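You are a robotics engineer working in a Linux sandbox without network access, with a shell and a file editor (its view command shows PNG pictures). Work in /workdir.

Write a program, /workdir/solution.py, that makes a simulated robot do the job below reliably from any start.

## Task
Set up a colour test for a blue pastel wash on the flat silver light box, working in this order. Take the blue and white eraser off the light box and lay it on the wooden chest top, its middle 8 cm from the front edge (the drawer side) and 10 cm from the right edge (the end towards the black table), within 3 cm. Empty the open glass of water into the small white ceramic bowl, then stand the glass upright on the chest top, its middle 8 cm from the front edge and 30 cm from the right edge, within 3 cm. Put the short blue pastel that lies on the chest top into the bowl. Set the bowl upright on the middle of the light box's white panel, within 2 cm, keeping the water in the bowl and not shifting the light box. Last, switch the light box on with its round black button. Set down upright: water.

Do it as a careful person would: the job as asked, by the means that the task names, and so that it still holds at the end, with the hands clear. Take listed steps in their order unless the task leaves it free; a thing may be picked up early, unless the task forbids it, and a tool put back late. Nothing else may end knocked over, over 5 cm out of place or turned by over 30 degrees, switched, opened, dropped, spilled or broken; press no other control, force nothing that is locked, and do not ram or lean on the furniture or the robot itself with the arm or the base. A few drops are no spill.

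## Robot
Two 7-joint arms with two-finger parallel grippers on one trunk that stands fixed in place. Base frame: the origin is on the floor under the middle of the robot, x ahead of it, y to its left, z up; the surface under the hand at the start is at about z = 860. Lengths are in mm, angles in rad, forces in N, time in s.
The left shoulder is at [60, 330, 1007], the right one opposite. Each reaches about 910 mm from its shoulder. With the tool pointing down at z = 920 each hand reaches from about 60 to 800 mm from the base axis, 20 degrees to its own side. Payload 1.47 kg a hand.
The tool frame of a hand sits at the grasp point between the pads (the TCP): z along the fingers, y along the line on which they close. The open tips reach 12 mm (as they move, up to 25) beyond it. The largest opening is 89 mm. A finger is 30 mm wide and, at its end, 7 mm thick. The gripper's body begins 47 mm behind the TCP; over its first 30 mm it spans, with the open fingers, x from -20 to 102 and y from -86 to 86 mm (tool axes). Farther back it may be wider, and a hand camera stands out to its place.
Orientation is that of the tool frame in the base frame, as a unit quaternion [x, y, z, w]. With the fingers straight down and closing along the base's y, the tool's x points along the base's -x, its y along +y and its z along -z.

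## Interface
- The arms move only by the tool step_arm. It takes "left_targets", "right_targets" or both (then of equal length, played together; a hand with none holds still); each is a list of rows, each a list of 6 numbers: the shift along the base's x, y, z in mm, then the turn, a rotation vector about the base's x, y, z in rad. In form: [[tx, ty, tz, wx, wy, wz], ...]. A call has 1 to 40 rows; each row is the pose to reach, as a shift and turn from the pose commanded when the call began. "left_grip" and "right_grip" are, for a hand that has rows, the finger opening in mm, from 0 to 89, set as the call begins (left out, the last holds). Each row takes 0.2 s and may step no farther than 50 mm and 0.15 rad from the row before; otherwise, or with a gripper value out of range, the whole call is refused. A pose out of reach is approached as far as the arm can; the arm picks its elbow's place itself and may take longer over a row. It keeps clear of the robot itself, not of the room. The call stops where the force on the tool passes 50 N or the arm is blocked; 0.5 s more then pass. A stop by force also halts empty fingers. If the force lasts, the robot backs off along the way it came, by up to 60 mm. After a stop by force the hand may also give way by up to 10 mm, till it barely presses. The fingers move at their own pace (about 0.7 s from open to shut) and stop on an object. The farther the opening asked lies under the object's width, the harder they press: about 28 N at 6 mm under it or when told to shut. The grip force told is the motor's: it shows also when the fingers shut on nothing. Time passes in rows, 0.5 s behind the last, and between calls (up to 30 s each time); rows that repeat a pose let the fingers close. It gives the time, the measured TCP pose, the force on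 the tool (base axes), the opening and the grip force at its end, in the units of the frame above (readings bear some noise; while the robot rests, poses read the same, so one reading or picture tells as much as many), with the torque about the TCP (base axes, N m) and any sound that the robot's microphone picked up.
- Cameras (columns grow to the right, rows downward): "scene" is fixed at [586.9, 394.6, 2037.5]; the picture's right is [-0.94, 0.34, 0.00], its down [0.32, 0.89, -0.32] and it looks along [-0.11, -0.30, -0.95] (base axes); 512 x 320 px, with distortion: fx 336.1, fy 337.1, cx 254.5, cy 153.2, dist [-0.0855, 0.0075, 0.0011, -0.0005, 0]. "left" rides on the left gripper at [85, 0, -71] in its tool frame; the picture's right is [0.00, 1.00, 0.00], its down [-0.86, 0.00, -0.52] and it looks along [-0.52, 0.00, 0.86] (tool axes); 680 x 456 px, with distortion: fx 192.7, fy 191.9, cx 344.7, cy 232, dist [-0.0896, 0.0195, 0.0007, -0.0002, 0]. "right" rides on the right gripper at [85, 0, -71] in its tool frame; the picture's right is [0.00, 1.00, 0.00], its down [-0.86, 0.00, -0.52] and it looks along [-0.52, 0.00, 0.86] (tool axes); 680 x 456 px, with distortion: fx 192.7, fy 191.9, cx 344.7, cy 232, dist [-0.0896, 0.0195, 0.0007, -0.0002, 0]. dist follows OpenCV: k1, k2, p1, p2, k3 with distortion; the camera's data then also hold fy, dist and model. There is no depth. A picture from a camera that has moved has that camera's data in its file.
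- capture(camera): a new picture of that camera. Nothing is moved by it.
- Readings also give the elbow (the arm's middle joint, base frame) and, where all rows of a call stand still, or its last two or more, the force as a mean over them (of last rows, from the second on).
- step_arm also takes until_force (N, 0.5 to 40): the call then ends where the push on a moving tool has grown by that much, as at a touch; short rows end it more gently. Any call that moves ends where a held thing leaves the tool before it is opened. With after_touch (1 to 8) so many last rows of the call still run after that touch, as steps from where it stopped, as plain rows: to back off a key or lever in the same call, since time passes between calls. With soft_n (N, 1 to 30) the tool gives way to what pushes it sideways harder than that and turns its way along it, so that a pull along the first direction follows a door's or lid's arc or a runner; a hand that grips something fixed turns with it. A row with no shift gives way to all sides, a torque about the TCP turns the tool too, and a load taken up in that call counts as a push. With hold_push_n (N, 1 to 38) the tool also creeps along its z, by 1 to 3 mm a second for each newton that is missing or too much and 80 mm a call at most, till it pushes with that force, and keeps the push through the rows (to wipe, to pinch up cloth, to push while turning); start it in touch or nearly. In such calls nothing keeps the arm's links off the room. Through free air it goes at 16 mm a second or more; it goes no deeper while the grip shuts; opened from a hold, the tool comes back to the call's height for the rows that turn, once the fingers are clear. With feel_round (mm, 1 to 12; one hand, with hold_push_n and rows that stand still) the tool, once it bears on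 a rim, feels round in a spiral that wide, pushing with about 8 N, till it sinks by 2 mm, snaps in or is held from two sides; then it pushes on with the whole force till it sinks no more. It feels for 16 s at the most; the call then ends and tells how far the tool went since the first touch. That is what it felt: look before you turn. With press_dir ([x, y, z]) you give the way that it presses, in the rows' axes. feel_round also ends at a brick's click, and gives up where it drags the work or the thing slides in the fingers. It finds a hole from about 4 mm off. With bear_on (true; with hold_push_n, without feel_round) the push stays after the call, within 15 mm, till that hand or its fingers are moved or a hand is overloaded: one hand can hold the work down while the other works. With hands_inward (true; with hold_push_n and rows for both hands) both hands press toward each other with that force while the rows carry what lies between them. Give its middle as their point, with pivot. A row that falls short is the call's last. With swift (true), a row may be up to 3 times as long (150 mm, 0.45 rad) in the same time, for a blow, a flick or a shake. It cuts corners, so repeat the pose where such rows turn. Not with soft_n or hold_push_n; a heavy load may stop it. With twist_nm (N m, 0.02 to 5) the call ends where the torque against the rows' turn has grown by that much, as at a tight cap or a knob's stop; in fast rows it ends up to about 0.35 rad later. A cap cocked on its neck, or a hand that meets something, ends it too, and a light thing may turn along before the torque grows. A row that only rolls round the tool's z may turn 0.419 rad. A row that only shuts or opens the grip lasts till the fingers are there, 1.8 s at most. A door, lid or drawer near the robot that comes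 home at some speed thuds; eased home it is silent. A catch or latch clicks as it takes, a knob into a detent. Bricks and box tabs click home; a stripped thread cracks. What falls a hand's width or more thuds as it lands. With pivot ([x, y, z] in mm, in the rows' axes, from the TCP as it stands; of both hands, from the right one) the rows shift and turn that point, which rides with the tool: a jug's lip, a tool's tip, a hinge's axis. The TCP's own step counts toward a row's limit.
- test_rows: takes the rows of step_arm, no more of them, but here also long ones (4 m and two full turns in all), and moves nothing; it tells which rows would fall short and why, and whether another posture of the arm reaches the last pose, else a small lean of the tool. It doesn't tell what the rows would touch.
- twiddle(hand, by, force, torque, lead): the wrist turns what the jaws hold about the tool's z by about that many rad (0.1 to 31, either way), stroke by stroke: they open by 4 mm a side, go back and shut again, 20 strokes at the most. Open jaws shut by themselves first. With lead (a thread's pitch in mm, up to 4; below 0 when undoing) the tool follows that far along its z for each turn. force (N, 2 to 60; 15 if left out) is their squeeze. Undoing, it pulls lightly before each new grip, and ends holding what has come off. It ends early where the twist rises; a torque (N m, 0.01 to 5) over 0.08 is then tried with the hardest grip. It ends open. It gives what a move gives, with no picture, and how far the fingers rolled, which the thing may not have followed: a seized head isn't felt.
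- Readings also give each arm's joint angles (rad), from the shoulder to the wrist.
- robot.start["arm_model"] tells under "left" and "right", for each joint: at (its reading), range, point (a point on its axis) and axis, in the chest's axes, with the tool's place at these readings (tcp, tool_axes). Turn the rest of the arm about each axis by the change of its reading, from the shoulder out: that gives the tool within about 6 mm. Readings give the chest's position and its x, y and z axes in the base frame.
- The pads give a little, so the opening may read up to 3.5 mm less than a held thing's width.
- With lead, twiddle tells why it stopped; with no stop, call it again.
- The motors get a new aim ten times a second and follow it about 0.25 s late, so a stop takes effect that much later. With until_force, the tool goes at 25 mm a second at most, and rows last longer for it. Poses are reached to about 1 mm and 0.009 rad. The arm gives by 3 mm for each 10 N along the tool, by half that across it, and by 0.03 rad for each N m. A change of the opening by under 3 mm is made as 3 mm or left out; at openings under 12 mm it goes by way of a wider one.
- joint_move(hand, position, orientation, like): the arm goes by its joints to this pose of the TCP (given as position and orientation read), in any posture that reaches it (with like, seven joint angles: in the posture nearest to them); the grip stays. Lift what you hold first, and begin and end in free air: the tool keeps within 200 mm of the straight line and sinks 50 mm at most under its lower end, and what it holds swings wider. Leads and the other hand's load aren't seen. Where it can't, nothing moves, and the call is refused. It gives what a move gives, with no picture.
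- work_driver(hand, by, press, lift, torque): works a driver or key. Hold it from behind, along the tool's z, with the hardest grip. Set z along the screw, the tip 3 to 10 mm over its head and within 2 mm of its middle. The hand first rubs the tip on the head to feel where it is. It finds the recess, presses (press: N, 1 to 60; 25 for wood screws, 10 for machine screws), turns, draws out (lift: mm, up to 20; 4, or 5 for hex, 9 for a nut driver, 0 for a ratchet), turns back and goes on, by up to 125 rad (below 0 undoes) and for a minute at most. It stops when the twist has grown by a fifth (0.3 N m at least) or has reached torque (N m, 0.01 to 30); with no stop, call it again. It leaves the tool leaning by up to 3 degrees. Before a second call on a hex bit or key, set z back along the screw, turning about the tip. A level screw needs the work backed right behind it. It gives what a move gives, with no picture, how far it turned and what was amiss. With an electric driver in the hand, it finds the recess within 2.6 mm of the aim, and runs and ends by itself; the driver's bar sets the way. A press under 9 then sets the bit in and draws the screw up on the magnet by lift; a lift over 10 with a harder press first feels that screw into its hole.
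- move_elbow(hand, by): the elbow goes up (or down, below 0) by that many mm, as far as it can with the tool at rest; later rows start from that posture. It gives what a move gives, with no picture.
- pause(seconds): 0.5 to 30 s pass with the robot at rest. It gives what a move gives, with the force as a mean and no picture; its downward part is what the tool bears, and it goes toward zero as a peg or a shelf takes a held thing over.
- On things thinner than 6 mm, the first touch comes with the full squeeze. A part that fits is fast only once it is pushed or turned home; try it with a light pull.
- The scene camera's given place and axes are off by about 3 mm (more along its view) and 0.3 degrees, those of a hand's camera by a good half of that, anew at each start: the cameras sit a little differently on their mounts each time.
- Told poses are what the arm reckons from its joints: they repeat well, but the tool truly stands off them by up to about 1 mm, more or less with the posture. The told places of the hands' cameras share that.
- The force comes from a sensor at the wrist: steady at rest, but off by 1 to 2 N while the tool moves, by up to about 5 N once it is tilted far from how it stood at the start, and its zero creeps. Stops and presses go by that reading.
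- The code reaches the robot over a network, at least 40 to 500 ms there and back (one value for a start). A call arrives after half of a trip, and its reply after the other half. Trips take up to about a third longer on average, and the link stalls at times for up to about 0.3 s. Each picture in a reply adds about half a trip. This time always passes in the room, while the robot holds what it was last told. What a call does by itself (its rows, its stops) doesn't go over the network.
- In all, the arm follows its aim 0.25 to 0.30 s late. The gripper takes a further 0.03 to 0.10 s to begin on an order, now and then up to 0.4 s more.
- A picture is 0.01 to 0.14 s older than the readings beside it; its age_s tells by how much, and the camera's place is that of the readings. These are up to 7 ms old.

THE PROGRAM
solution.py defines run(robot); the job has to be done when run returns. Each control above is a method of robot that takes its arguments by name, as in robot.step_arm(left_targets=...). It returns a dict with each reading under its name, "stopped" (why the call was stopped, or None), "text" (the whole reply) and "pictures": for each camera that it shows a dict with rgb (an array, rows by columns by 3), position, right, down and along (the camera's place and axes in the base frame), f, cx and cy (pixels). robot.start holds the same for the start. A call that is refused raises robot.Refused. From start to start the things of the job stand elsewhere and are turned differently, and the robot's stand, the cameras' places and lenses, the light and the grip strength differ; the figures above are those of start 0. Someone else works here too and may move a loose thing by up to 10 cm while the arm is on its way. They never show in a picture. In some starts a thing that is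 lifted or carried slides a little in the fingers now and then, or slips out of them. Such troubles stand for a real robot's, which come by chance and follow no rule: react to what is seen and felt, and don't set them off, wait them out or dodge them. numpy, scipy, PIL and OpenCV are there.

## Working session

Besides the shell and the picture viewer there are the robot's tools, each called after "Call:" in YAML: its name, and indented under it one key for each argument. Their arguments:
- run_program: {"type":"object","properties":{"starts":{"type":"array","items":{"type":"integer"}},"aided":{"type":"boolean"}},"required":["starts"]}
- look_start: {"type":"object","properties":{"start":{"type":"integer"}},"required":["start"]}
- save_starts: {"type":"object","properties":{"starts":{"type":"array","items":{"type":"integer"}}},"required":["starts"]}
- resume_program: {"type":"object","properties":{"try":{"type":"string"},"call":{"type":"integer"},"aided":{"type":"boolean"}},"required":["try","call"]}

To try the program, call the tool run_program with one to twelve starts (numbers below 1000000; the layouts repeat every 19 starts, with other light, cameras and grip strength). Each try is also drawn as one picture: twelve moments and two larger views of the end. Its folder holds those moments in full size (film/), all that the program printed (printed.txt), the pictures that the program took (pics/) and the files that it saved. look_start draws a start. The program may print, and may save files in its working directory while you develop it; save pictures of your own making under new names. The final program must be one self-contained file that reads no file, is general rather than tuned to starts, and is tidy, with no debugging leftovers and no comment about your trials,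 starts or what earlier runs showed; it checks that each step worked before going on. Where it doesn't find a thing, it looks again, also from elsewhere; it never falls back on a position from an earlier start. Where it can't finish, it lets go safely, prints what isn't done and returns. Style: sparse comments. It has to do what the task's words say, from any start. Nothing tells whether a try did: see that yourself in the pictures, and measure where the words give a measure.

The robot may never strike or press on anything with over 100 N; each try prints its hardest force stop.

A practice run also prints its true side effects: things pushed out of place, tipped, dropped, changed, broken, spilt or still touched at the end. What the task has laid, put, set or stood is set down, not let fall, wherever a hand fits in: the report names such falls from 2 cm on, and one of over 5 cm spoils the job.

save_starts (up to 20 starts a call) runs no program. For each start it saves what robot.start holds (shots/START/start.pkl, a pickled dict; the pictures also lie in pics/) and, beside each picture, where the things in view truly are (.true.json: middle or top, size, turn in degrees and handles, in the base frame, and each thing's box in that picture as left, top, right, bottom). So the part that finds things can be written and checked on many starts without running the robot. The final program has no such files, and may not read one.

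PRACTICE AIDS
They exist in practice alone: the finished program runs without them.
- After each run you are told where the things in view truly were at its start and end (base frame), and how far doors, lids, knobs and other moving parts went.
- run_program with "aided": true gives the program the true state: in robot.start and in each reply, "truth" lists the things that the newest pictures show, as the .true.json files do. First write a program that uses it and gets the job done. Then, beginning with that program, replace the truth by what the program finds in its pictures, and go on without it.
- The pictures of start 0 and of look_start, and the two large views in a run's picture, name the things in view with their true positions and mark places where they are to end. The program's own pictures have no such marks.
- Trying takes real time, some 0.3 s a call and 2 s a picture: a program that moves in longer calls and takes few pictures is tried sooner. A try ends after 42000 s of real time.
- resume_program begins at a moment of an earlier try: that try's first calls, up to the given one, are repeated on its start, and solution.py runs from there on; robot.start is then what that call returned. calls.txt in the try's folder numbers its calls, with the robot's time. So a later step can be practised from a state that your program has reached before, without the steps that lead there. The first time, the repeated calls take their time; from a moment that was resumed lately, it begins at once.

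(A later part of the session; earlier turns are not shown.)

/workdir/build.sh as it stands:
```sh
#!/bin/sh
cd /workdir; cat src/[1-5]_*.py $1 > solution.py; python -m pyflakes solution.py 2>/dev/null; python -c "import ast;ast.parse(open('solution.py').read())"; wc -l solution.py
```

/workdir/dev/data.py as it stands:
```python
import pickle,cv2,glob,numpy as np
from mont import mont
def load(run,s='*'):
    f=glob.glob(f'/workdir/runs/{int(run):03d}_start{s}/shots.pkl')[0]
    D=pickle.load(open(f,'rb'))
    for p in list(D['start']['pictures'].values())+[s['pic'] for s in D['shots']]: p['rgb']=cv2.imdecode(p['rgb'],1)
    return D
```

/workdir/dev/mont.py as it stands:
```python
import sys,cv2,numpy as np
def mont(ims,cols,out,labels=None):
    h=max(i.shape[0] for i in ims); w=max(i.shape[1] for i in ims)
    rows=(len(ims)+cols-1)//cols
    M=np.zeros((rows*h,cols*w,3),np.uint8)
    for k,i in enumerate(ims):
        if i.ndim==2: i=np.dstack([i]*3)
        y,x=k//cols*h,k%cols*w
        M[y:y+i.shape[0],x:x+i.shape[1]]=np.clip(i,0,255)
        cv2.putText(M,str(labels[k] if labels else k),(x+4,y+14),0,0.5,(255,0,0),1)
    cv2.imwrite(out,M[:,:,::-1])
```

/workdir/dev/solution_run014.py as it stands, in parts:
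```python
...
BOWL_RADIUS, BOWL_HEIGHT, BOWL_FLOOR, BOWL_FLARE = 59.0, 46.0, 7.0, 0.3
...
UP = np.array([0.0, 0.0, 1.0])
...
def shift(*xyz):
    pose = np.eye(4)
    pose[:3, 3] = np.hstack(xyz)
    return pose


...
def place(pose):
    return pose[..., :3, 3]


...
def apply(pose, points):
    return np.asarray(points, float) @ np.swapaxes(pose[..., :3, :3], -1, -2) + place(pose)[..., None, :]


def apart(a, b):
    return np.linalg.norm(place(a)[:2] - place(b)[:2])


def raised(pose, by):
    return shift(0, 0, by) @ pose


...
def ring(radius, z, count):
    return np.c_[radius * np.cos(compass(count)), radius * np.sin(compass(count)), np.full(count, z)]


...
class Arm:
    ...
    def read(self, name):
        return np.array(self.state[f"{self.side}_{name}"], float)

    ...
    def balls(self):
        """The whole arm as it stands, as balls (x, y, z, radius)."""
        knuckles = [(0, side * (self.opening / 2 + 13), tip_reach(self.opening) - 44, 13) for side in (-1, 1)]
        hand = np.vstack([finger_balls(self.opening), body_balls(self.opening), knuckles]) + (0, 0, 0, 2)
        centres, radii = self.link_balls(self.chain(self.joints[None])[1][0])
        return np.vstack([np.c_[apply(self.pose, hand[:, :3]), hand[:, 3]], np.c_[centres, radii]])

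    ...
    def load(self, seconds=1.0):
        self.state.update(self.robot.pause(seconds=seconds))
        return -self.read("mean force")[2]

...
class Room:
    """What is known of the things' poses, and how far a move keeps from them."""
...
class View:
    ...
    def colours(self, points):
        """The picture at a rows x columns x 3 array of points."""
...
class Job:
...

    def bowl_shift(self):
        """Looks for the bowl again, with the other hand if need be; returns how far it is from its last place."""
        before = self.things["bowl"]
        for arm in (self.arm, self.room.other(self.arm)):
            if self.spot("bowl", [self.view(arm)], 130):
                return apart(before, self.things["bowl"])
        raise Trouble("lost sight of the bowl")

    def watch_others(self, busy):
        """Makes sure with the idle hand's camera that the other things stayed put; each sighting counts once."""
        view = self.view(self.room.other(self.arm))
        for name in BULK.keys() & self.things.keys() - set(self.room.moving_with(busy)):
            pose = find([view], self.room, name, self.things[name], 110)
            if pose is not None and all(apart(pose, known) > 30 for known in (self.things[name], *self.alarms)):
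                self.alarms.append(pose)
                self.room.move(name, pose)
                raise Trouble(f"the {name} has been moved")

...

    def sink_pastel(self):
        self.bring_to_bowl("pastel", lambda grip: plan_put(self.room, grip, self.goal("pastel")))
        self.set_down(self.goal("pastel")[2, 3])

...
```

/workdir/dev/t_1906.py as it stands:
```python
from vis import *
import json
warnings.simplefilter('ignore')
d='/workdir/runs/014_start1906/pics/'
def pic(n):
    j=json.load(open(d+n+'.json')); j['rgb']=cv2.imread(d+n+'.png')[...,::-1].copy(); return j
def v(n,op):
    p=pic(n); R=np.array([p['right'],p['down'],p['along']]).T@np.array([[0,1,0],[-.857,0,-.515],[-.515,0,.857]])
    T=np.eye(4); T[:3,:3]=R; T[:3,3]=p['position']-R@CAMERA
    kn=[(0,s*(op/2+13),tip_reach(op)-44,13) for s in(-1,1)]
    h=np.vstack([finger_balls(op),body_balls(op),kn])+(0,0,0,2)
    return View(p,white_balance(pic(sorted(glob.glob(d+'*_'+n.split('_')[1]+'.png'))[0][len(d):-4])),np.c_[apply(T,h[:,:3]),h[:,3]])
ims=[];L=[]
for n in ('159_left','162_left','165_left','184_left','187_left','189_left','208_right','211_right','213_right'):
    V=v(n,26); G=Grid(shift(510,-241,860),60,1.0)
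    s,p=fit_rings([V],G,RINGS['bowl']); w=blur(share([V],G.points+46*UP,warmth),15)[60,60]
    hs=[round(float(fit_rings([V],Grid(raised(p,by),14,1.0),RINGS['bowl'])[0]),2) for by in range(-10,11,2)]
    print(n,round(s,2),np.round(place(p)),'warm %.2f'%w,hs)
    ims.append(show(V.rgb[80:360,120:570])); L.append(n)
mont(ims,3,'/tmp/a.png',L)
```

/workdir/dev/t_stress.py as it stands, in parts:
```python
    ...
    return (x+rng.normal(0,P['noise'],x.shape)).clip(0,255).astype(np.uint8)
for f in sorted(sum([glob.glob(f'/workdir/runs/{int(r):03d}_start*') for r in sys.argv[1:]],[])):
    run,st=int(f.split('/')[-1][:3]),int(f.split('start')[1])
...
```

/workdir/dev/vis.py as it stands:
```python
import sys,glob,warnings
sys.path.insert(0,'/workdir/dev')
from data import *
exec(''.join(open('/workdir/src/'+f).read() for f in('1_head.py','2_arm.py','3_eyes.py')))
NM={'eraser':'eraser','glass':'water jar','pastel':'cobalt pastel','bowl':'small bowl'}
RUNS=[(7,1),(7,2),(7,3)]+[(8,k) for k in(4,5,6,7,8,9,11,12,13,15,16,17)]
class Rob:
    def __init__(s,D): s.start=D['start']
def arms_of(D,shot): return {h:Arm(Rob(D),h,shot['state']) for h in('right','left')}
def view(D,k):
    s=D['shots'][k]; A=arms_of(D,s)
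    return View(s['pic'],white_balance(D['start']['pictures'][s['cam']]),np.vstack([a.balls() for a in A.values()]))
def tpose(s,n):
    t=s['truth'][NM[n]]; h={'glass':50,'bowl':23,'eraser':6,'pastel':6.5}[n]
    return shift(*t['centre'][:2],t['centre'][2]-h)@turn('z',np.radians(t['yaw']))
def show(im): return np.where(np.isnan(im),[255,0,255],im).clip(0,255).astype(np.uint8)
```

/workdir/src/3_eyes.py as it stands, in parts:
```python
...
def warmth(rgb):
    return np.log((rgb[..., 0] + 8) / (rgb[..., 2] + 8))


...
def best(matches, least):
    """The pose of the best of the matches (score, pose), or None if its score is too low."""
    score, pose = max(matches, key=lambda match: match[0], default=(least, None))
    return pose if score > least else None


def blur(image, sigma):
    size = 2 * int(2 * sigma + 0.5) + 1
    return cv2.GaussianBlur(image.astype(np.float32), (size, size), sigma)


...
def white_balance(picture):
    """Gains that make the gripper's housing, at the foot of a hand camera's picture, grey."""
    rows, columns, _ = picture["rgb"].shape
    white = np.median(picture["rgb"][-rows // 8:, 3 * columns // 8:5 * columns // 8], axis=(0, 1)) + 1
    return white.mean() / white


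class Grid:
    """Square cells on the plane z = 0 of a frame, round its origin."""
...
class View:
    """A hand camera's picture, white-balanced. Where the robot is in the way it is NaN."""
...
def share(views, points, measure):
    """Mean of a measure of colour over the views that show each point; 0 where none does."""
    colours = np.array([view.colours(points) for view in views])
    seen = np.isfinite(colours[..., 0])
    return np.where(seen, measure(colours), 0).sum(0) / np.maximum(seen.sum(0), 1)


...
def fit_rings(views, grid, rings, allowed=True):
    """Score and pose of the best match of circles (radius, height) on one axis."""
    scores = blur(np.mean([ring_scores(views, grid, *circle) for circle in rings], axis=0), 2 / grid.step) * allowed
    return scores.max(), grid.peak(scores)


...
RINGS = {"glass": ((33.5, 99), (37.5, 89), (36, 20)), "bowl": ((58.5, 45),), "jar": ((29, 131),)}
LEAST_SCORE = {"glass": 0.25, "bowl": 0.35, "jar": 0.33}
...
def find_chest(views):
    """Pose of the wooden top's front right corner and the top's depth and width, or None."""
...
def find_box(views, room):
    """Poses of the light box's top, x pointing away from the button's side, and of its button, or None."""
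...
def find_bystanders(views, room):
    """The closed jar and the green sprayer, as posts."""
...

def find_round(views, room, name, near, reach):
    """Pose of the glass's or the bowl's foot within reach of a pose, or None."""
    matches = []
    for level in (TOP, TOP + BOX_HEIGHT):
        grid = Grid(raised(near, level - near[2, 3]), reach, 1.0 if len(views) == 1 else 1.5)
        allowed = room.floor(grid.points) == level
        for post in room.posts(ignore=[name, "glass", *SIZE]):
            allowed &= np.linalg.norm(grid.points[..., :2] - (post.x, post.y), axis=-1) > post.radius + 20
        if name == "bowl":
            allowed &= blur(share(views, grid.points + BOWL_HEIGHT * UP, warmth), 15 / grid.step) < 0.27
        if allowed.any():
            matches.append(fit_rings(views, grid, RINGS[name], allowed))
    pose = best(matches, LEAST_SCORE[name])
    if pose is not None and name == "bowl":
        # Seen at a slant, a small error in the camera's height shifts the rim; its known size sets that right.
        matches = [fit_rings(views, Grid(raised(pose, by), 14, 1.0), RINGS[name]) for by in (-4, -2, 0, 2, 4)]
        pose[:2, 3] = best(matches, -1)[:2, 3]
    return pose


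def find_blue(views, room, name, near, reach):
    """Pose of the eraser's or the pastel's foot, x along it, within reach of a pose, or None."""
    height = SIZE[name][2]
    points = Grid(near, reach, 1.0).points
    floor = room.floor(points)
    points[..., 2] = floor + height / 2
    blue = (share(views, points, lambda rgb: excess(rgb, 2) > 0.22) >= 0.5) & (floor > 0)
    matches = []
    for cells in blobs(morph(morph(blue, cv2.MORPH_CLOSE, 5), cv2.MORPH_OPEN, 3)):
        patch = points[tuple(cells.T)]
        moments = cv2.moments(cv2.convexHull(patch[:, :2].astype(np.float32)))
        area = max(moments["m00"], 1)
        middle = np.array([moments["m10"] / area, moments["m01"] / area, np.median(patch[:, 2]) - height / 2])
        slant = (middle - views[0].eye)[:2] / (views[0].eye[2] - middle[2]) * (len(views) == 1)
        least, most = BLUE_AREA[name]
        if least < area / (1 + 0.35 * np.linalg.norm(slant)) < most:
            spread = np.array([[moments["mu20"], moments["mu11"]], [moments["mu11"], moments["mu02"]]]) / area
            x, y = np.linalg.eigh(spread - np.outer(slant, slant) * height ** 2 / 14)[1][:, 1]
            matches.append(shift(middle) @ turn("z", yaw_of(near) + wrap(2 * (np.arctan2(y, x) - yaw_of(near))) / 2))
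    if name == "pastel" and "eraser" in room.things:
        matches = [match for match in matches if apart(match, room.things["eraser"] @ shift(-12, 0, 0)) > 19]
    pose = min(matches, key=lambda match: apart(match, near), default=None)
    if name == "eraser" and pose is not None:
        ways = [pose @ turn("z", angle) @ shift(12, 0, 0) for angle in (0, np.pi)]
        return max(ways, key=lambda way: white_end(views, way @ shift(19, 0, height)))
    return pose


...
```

```bash
cd /workdir/dev && cat > t_pics.py <<'EOF'
import sys,cv2,glob
from mont import mont
ims=[];L=[]
for a in sys.argv[2:]:
    s,ns=a.split(':')
    for n in ns.split(','):
        f=glob.glob(f'/workdir/runs/{sys.argv[1]}_start{s}/pics/{n}_*.png')[0]
        ims.append(cv2.imread(f)[90:350,150:540,::-1].copy()); L.append(s+' '+f.split('/')[-1][:-4])
mont(ims,4,'/tmp/a.png',L)
EOF
python t_pics.py 014 1904:171,176,204,209 1905:077,091,109,114 1900:017,030,033,041
```

```text
(no output)
```

View /tmp/a.png

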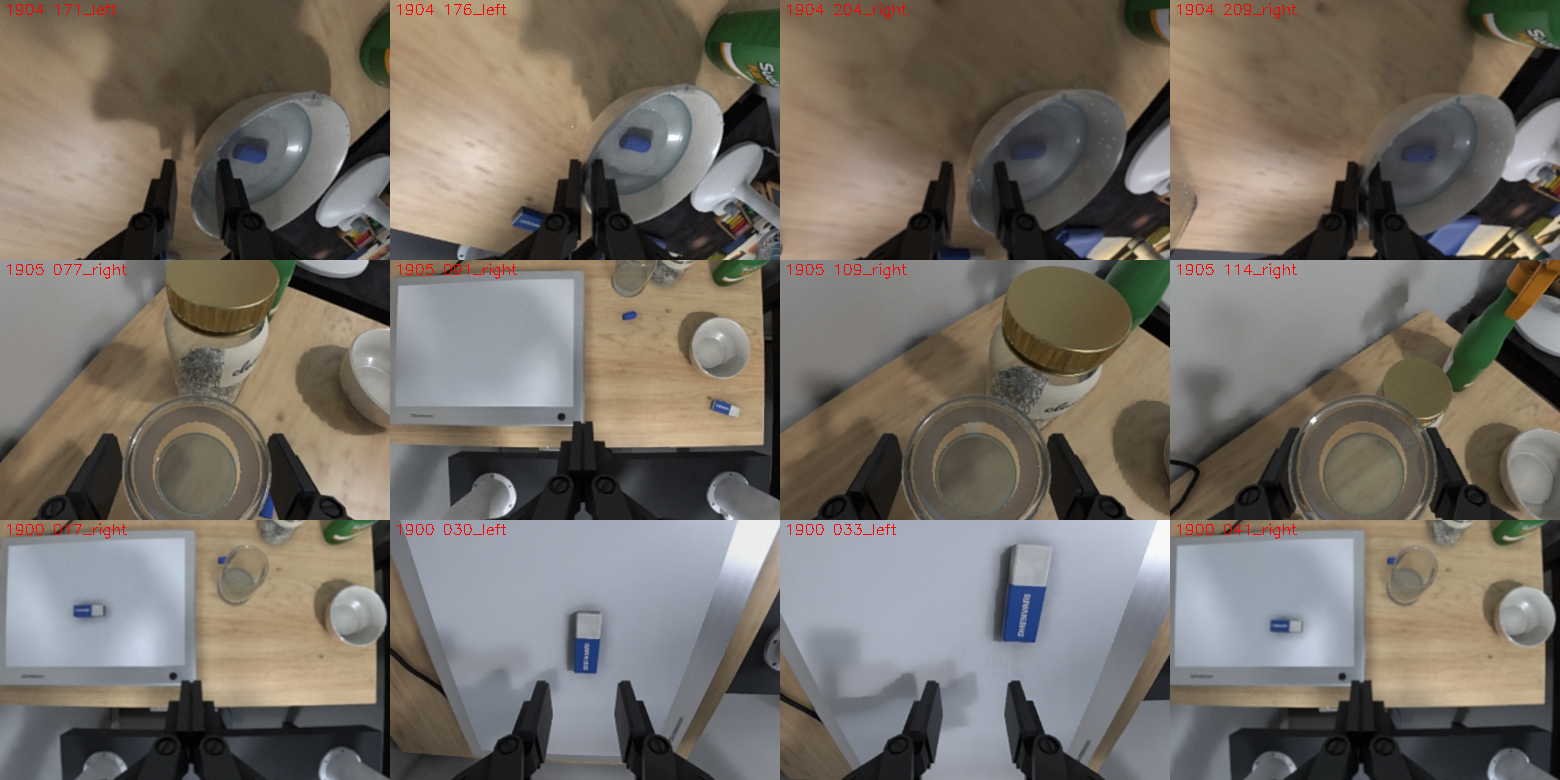

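```bash
cd /workdir && cp src/3_eyes.py /tmp/eyes_old.py && python - <<'EOF'
p='src/3_eyes.py'; s=open(p).read()
old=s[s.index('    pose = best(matches, LEAST_SCORE[name])\n    if pose is not None and name == "bowl":'):s.index('def find_blue(')]
new='''    rough = best(matches, 0.2)
    if name == "bowl" and rough is not None:
        # Seen at a slant, a small error in the camera's height shifts the rim; its known size sets that right.
        for by in range(-8, 9, 2):
            score, pose = fit_rings(views, Grid(raised(rough, by), 20, 1.0), RINGS[name])
            matches.append((score - 0.001 * by ** 2, raised(pose, -by)))
    return best(matches, LEAST_SCORE[name])


'''
open(p,'w').write(s.replace(old,new))
EOF
cd dev && cat > t_bowl3.py <<'EOF'
from vis import *
import vis,collections
warnings.simplefilter('ignore')
src=open('/tmp/eyes_old.py').read(); ns=dict(vars(vis)); exec(src[src.index('def find_round'):src.index('def find_blue')],ns); old=ns['find_round']
E=collections.defaultdict(list)
for f in sorted(sum([glob.glob(f'/workdir/runs/{int(r):03d}_start*') for r in sys.argv[1:]],[])):
    run,st=int(f.split('/')[-1][:3]),int(f.split('start')[1])
    D=load(run,st); S=D['shots']
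    V=[view(D,k) for k in range(5)]
    room=Room([]); room.things['chest'],room.chest_size=find_chest(V); room.things['box']=find_box(V,room)[0]; room.bystanders=find_bystanders(V,room)
    def both(tag,V,t,near,reach):
        E[tag].append([np.nan if p is None else apart(p,t) for p in (g(V,room,'bowl',near,reach) for g in (old,find_round))])
        if E[tag][-1][1]>15: print(run,st,tag,E[tag][-1])
    both('survey',V,tpose(S[4],'bowl'),room.middle,room.chest_size/2)
    kp=max(k for k,s in enumerate(S) if 'sink_pastel' in s['stack'])
    for k,s in enumerate(S):
        t=tpose(s,'bowl')
        if abs(t[2,3]-860)>2: continue
        if 'bowl_shift' in s['stack']: both('shift',[view(D,k)],t,t,130)
        elif 'confirm' in s['stack'] and k>kp: both('confirm',[view(D,k)],t,t,60)
        elif 'watch_others' in s['stack'] and k<kp: both('watch',[view(D,k)],t,t,110)
for tag,e in E.items():
    e=np.array(e); print(tag,len(e),'none',np.isnan(e).sum(0),'mean',np.nanmean(e,0).round(1),'max',np.nanmax(e,0).round(1))
EOF
cat >> t_1906.py <<'EOF'
room=Room([]); room.things['chest']=shift(270,-320,860); room.chest_size=np.array([520,860.]); room.things['box']=shift(480,290,882)
for n in ('159_left','162_left','165_left','184_left','187_left','189_left'): print(n,place(find_round([v(n,26)],room,'bowl',shift(510,-241,860),60)))
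EOF
python t_1906.py | tail -6; export OMP_NUM_THREADS=1; (timeout 550 python t_bowl3.py 12 > /tmp/o1 2>&1 & timeout 550 python t_bowl3.py 13 10 > /tmp/o2 2>&1; wait); cat /tmp/o1 /tmp/o2
```

```text
159_left [ 510. -243.  860.]
162_left [ 508. -242.  860.]
165_left [ 507. -243.  860.]
184_left [ 507. -242.  860.]
187_left [ 507. -242.  860.]
189_left [ 507. -242.  860.]
12 63 shift [np.float64(97.08243919473799), np.float64(97.08243919473799)]
12 66 shift [np.float64(99.20181449953422), np.float64(99.45853407325085)]
12 75 shift [np.float64(106.77546534667971), np.float64(106.77546534667971)]
survey 12 none [0 0] mean [3.6 3.7] max [6.7 7.4]
watch 97 none [9 9] mean [4.7 4.7] max [12.4  9.5]
shift 36 none [0 0] mean [10.8 10.8] max [106.8 106.8]
confirm 36 none [0 0] mean [2.5 2.6] max [4.5 4.5]
10 32 watch [np.float64(52.773099207835045), np.float64(54.12947441089743)]
10 32 shift [np.float64(100.70253224224304), np.float64(101.54801819828883)]
13 89 watch [np.float64(54.42425929675111), np.float64(57.87054518492115)]
13 89 shift [np.float64(99.72462083156798), np.float64(97.86214794290998)]
survey 24 none [0 0] mean [3.  3.2] max [5.3 5.1]
watch 199 none [31 31] mean [5.3 5.4] max [54.4 57.9]
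shift 75 none [0 0] mean [5. 5.] max [100.7 101.5]
confirm 72 none [0 0] mean [2.2 2.2] max [5.  4.1]
```

```bash
cd /workdir && for r in 012_start63 012_start66 012_start75 010_start32 013_start89; do echo "== $r"; grep -A1 "bowl_shift/view" runs/$r/log.txt | grep -v "^--" | paste - - | sed 's/  */ /g' | cut -c1-150; grep "TRUE small bowl" runs/$r/log.txt | head -1; done
cd dev && cat > t_bowl4.py <<'EOF'
from vis import *
warnings.simplefilter('ignore')
ims=[];L=[]
for run,st in ((12,63),(12,66),(12,75),(10,32),(13,89)):
    D=load(run,st); S=D['shots']
    V=[view(D,k) for k in range(5)]
    room=Room([]); room.things['chest'],room.chest_size=find_chest(V); room.things['box']=find_box(V,room)[0]; room.bystanders=find_bystanders(V,room)
    for k,s in enumerate(S):
        if 'bowl_shift' in s['stack']:
            t=tpose(s,'bowl'); v=view(D,k); p=find_round([v],room,'bowl',t,130)
            if p is None or apart(p,t)>15:
                print(run,st,k,s['stack'],'true',place(t),round(fit_rings([v],Grid(t,10,1.),RINGS['bowl'])[0],2),'found',place(p),round(fit_rings([v],Grid(p,10,1.),RINGS['bowl'])[0],2),'glass',s['truth']['water jar']['centre'])
                ims.append(show(v.rgb[60:360,140:550])); L.append(f'{st} {k}')
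mont(ims,3,'/tmp/a.png',L)
EOF
python t_bowl4.py
```

```text
== 012_start63
88 shot 30 left run/work/empty_glass/bring_to_bowl/bowl_shift/view	 SPOT bowl 1 [0.57] ([510.0, -240.0, 860.0], 0) err 1.3
90 shot 31 left run/work/empty_glass/bowl_shift/view	 SPOT bowl 1 [0.58] ([512.0, -241.0, 860.0], 0) err 2.5
135 shot 45 right run/work/sink_pastel/bring_to_bowl/bowl_shift/view	 SPOT bowl 1 [0.59] ([512.0, -241.0, 860.0], 0) err 2.5
     TRUE small bowl [512.0, -242.0, 929.0] yaw -138.0 tilt 0
== 012_start66
68 shot 22 right run/work/empty_glass/bring_to_bowl/bowl_shift/view	 SPOT bowl 1 [0.63] ([523.0, -206.0, 860.0], 0) err 5.1
70 shot 23 right run/work/empty_glass/bowl_shift/view	 SPOT bowl 1 [0.6] ([523.0, -206.0, 860.0], 0) err 4.5
115 shot 37 right run/work/sink_pastel/bring_to_bowl/bowl_shift/view	 SPOT bowl 1 [0.55] ([522.0, -210.0, 860.0], 0) err 3.1
     TRUE small bowl [521.0, -206.0, 883.0] yaw 84.0 tilt 1
== 012_start75
63 shot 22 right run/work/empty_glass/bring_to_bowl/bowl_shift/view	 SPOT bowl 1 [0.53] ([484.0, -257.0, 860.0], 0) err 1.8
65 shot 23 right run/work/empty_glass/bowl_shift/view	 SPOT bowl 1 [0.52] ([485.0, -258.0, 860.0], 0) err 1.1
110 shot 37 right run/work/sink_pastel/bring_to_bowl/bowl_shift/view	 SPOT bowl 1 [0.5] ([482.0, -260.0, 860.0], 0) err 2.6
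     TRUE small bowl [484.0, -258.0, 930.0] yaw 76.0 tilt 0
== 010_start32
86 shot 29 left work/empty_glass/bring_to_bowl/bowl_shift/view	 SPOT bowl 1 [0.16] NONE 
87 shot 30 right work/empty_glass/bring_to_bowl/bowl_shift/view	 SPOT bowl 1 [0.38] ([432.0, -181.0, 860.0], 0) err 2.4
89 shot 31 left work/empty_glass/bowl_shift/view	 SPOT bowl 1 [0.56] ([433.0, -179.0, 860.0], 0) err 3.1
135 shot 45 right work/sink_pastel/bring_to_bowl/bowl_shift/view	 SPOT bowl 1 [0.5] ([432.0, -179.0, 860.0], 0) err 2.1
     TRUE small bowl [432.0, -182.0, 883.0] yaw -87.0 tilt 0
== 013_start89
86 shot 29 left work/empty_glass/bring_to_bowl/bowl_shift/view	 SPOT bowl 1 [0.17] NONE 
87 shot 30 right work/empty_glass/bring_to_bowl/bowl_shift/view	 SPOT bowl 1 [0.44] ([432.0, -178.0, 860.0], 0) err 3.2
89 shot 31 left work/empty_glass/bowl_shift/view	 SPOT bowl 1 [0.58] ([430.0, -180.0, 860.0], 0) err 0.3
134 shot 45 right work/sink_pastel/bring_to_bowl/bowl_shift/view	 SPOT bowl 1 [0.57] ([431.0, -181.0, 860.0], 0) err 1.4
     TRUE small bowl [430.0, -179.0, 930.0] yaw -90.0 tilt 0
12 63 30 run/work/empty_glass/bring_to_bowl/bowl_shift/view true [ 510. -241.  860.] 0.49 found [ 448.06691049 -166.2384295   860.        ] 0.5 glass [422.0, -168.0, 956.0]
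12 66 23 run/work/empty_glass/bowl_shift/view true [ 519. -209.  860.] 0.48 found [ 499.75995617 -111.42018286  860.        ] 0.48 glass [502.0, -133.0, 962.0]
12 75 23 run/work/empty_glass/bowl_shift/view true [ 484. -259.  860.] 0.44 found [ 428.40166697 -167.84175646  860.        ] 0.44 glass [442.0, -193.0, 962.0]
10 32 31 work/empty_glass/bowl_shift/view true [ 430. -180.  860.] 0.49 found [ 344. -234.  860.] 0.51 glass [362.0, -218.0, 969.0]
13 89 31 work/empty_glass/bowl_shift/view true [ 430. -180.  860.] 0.46 found [ 339. -216.  860.] 0.46 glass [359.0, -204.0, 963.0]
```

View /tmp/a.png

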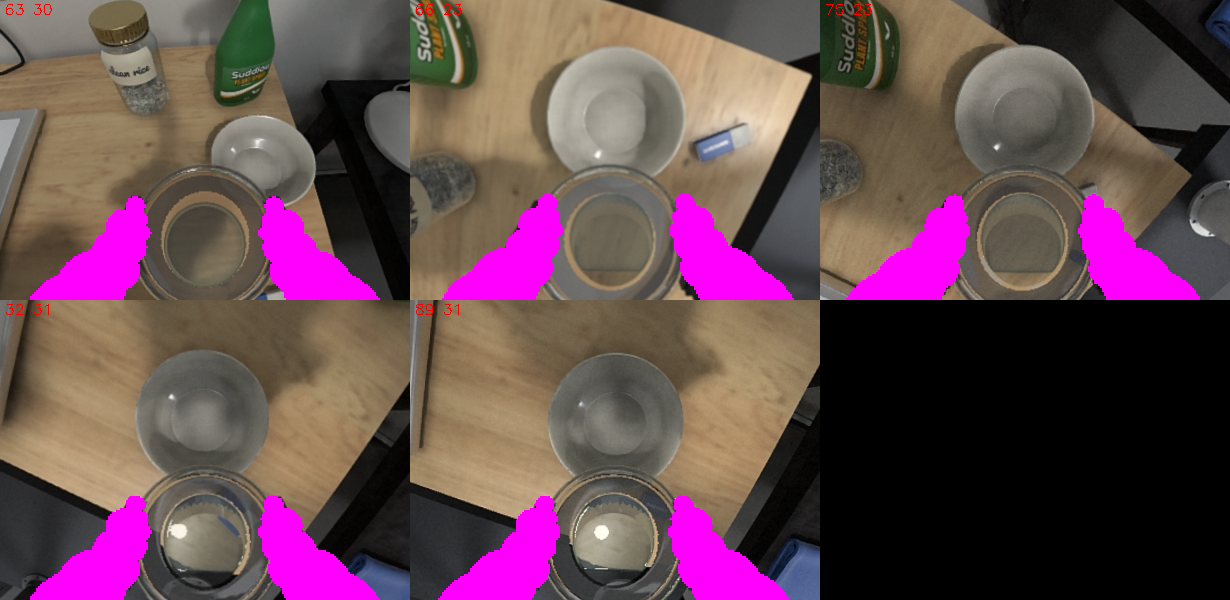

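```bash
cd /workdir/dev && cat > t_bowl5.py <<'EOF'
from vis import *
warnings.simplefilter('ignore')
ims=[];L=[]
def proj(v,P):
    l=(P-v.eye)@v.axes.T
    return cv2.projectPoints(l,np.zeros(3),np.zeros(3),np.array([[v.focal[0],0,v.centre[0]],[0,v.focal[1],v.centre[1]],[0,0,1]]),v.lens)[0][:,0]
for run,st in ((10,32),(13,89)):
    D=load(run,st); S=D['shots']
    V=[view(D,k) for k in range(5)]
    room=Room([]); room.things['chest'],room.chest_size=find_chest(V); room.things['box']=find_box(V,room)[0]; room.bystanders=find_bystanders(V,room)
    for k,s in enumerate(S[:45]):
        if 'watch_others' in s['stack']:
            t=tpose(s,'bowl'); v=view(D,k); p=find_round([v],room,'bowl',t,110)
            if p is not None and apart(p,t)>15:
                print(run,st,k,s['stack'],'true',place(t),round(fit_rings([v],Grid(t,10,1.),RINGS['bowl'])[0],2),'found',place(p),round(fit_rings([v],Grid(p,10,1.),RINGS['bowl'])[0],2),'glass',s['truth']['water jar']['centre'],'seen',[np.isfinite(v.colours(apply(q,ring(58,45,60))[None])).mean().round(2) for q in (t,p)])
                im=cv2.resize(show(v.rgb),None,fx=4,fy=4); raw=cv2.resize(s['pic']['rgb'],None,fx=4,fy=4)
                for q,c in ((t,(0,255,0)),(p,(255,0,0))):
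                    for x,y in proj(v,apply(q,ring(58.5,45,24))): cv2.circle(im,(int(4*x+2),int(4*y+2)),1,c,-1)
                x,y=(4*proj(v,place(t)[None])[0]).astype(int)
                ims+=[a[y-220:y+220,x-250:x+250].copy() for a in (raw,im)]; L+=[f'{st} {k}']*2
mont(ims,2,'/tmp/a.png',L)
EOF
python t_bowl5.py
```

```text
10 32 16 work/empty_glass/bring_to_bowl/take/close_in/watch_others/view true [ 430. -180.  860.] 0.13 found [ 453. -131.  860.] 0.42 glass [556.0, -170.0, 910.0] seen [np.float64(0.18), np.float64(0.65)]
13 89 16 work/empty_glass/bring_to_bowl/take/close_in/watch_others/view true [ 430. -180.  860.] 0.17 found [ 448. -125.  860.] 0.39 glass [556.0, -170.0, 910.0] seen [np.float64(0.18), np.float64(0.65)]
```

View /tmp/a.png

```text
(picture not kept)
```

```bash
cd /workdir && python - <<'EOF'
p='src/3_eyes.py'; s=open(p).read()
old="""            allowed &= blur(share(views, grid.points + BOWL_HEIGHT * UP, warmth), 15 / grid.step) < 0.27
"""
new="""            pale = share(views, grid.points + BOWL_HEIGHT * UP, lambda rgb: 0.25 - warmth(rgb))
            allowed &= blur(pale, 15 / grid.step) > 0
"""
assert old in s
open(p,'w').write(s.replace(old,new))
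p='dev/t_bowl3.py'; s=open(p).read()
s=s.replace("        if 'bowl_shift' in s['stack']: both('shift',[view(D,k)],t,t,130)\n","""        if 'bowl_shift' in s['stack']:
            B=[a.balls() for a in arms_of(D,s).values()]
            if 'empty_glass' in s['stack']:
                g=np.array(s['truth']['water jar']['centre']); tcp=min((place(a.pose) for a in arms_of(D,s).values()),key=lambda q:np.linalg.norm(q-g))
                B.append([(*(g+(tcp-g)*f),41) for f in(-1,0,1)])
            both('shift',[View(s['pic'],white_balance(D['start']['pictures'][s['cam']]),np.vstack(B))],t,t,130)
""")
s=s.replace("    kp=max(","    kl=[k for k,s in enumerate(S) if 'switch_on' in s['stack']][0]; both('onbox',[view(D,k) for k in range(kl-5,kl)],tpose(S[kl],'bowl'),room.middle,room.chest_size/2)\n    if run>12: both('lit',[view(D,k) for k in range(kl+2,kl+7)],tpose(S[kl],'bowl'),room.middle,room.chest_size/2)\n    kp=max(")
open(p,'w').write(s)
EOF
sed -n '/^def find_round/,/^def find_blue/p' src/3_eyes.py; cd dev; python t_1906.py | tail -6; export OMP_NUM_THREADS=1; (timeout 560 python t_bowl3.py 12 10 > /tmp/o1 2>&1 & timeout 560 python t_bowl3.py 13 > /tmp/o2 2>&1; wait); cat /tmp/o1 /tmp/o2
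```

```text
def find_round(views, room, name, near, reach):
    """Pose of the glass's or the bowl's foot within reach of a pose, or None."""
    matches = []
    for level in (TOP, TOP + BOX_HEIGHT):
        grid = Grid(raised(near, level - near[2, 3]), reach, 1.0 if len(views) == 1 else 1.5)
        allowed = room.floor(grid.points) == level
        for post in room.posts(ignore=[name, "glass", *SIZE]):
            allowed &= np.linalg.norm(grid.points[..., :2] - (post.x, post.y), axis=-1) > post.radius + 20
        if name == "bowl":
            pale = share(views, grid.points + BOWL_HEIGHT * UP, lambda rgb: 0.25 - warmth(rgb))
            allowed &= blur(pale, 15 / grid.step) > 0
        if allowed.any():
            matches.append(fit_rings(views, grid, RINGS[name], allowed))
    rough = best(matches, 0.2)
    if name == "bowl" and rough is not None:
        # Seen at a slant, a small error in the camera's height shifts the rim; its known size sets that right.
        for by in range(-8, 9, 2):
            score, pose = fit_rings(views, Grid(raised(rough, by), 20, 1.0), RINGS[name])
            matches.append((score - 0.001 * by ** 2, raised(pose, -by)))
    return best(matches, LEAST_SCORE[name])


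def find_blue(views, room, name, near, reach):
159_left [ 510. -243.  860.]
162_left [ 508. -242.  860.]
165_left [ 507. -243.  860.]
184_left [ 507. -242.  860.]
187_left [ 507. -242.  860.]
189_left [ 507. -242.  860.]
survey 24 none [0 0] mean [3.2 3.3] max [6.7 7.4]
onbox 24 none [0 0] mean [3.1 3.8] max [8. 8.]
watch 195 none [23 24] mean [4.6 4.5] max [52.8  9.5]
shift 74 none [1 1] mean [2.6 2.5] max [5.8 5.8]
confirm 72 none [0 0] mean [2.4 2.5] max [5.  4.5]
survey 12 none [0 0] mean [3.3 3.5] max [5.3 5.1]
onbox 12 none [0 0] mean [3.3 3.7] max [6. 8.]
lit 12 none [0 0] mean [2.9 3.8] max [5.6 7.4]
watch 101 none [17 18] mean [6.  5.3] max [54.4 12.7]
shift 37 none [1 1] mean [2.2 2.3] max [5.8 5.8]
confirm 36 none [0 0] mean [2.1 2. ] max [4.1 4.1]
```

```bash
cd /workdir && ./build.sh && diff dev/solution_run014.py solution.py; grep -c "truth\|pickle\|hooks" solution.py
```

```text
1232 solution.py
636c636,637
<             allowed &= blur(share(views, grid.points + BOWL_HEIGHT * UP, warmth), 15 / grid.step) < 0.27
---
>             pale = share(views, grid.points + BOWL_HEIGHT * UP, lambda rgb: 0.25 - warmth(rgb))
>             allowed &= blur(pale, 15 / grid.step) > 0
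639,640c640,641
<     pose = best(matches, LEAST_SCORE[name])
<     if pose is not None and name == "bowl":
---
>     rough = best(matches, 0.2)
>     if name == "bowl" and rough is not None:
642,644c643,646
<         matches = [fit_rings(views, Grid(raised(pose, by), 14, 1.0), RINGS[name]) for by in (-4, -2, 0, 2, 4)]
<         pose[:2, 3] = best(matches, -1)[:2, 3]
<     return pose
---
>         for by in range(-8, 9, 2):
>             score, pose = fit_rings(views, Grid(raised(rough, by), 20, 1.0), RINGS[name])
>             matches.append((score - 0.001 * by ** 2, raised(pose, -by)))
>     return best(matches, LEAST_SCORE[name])
0
```

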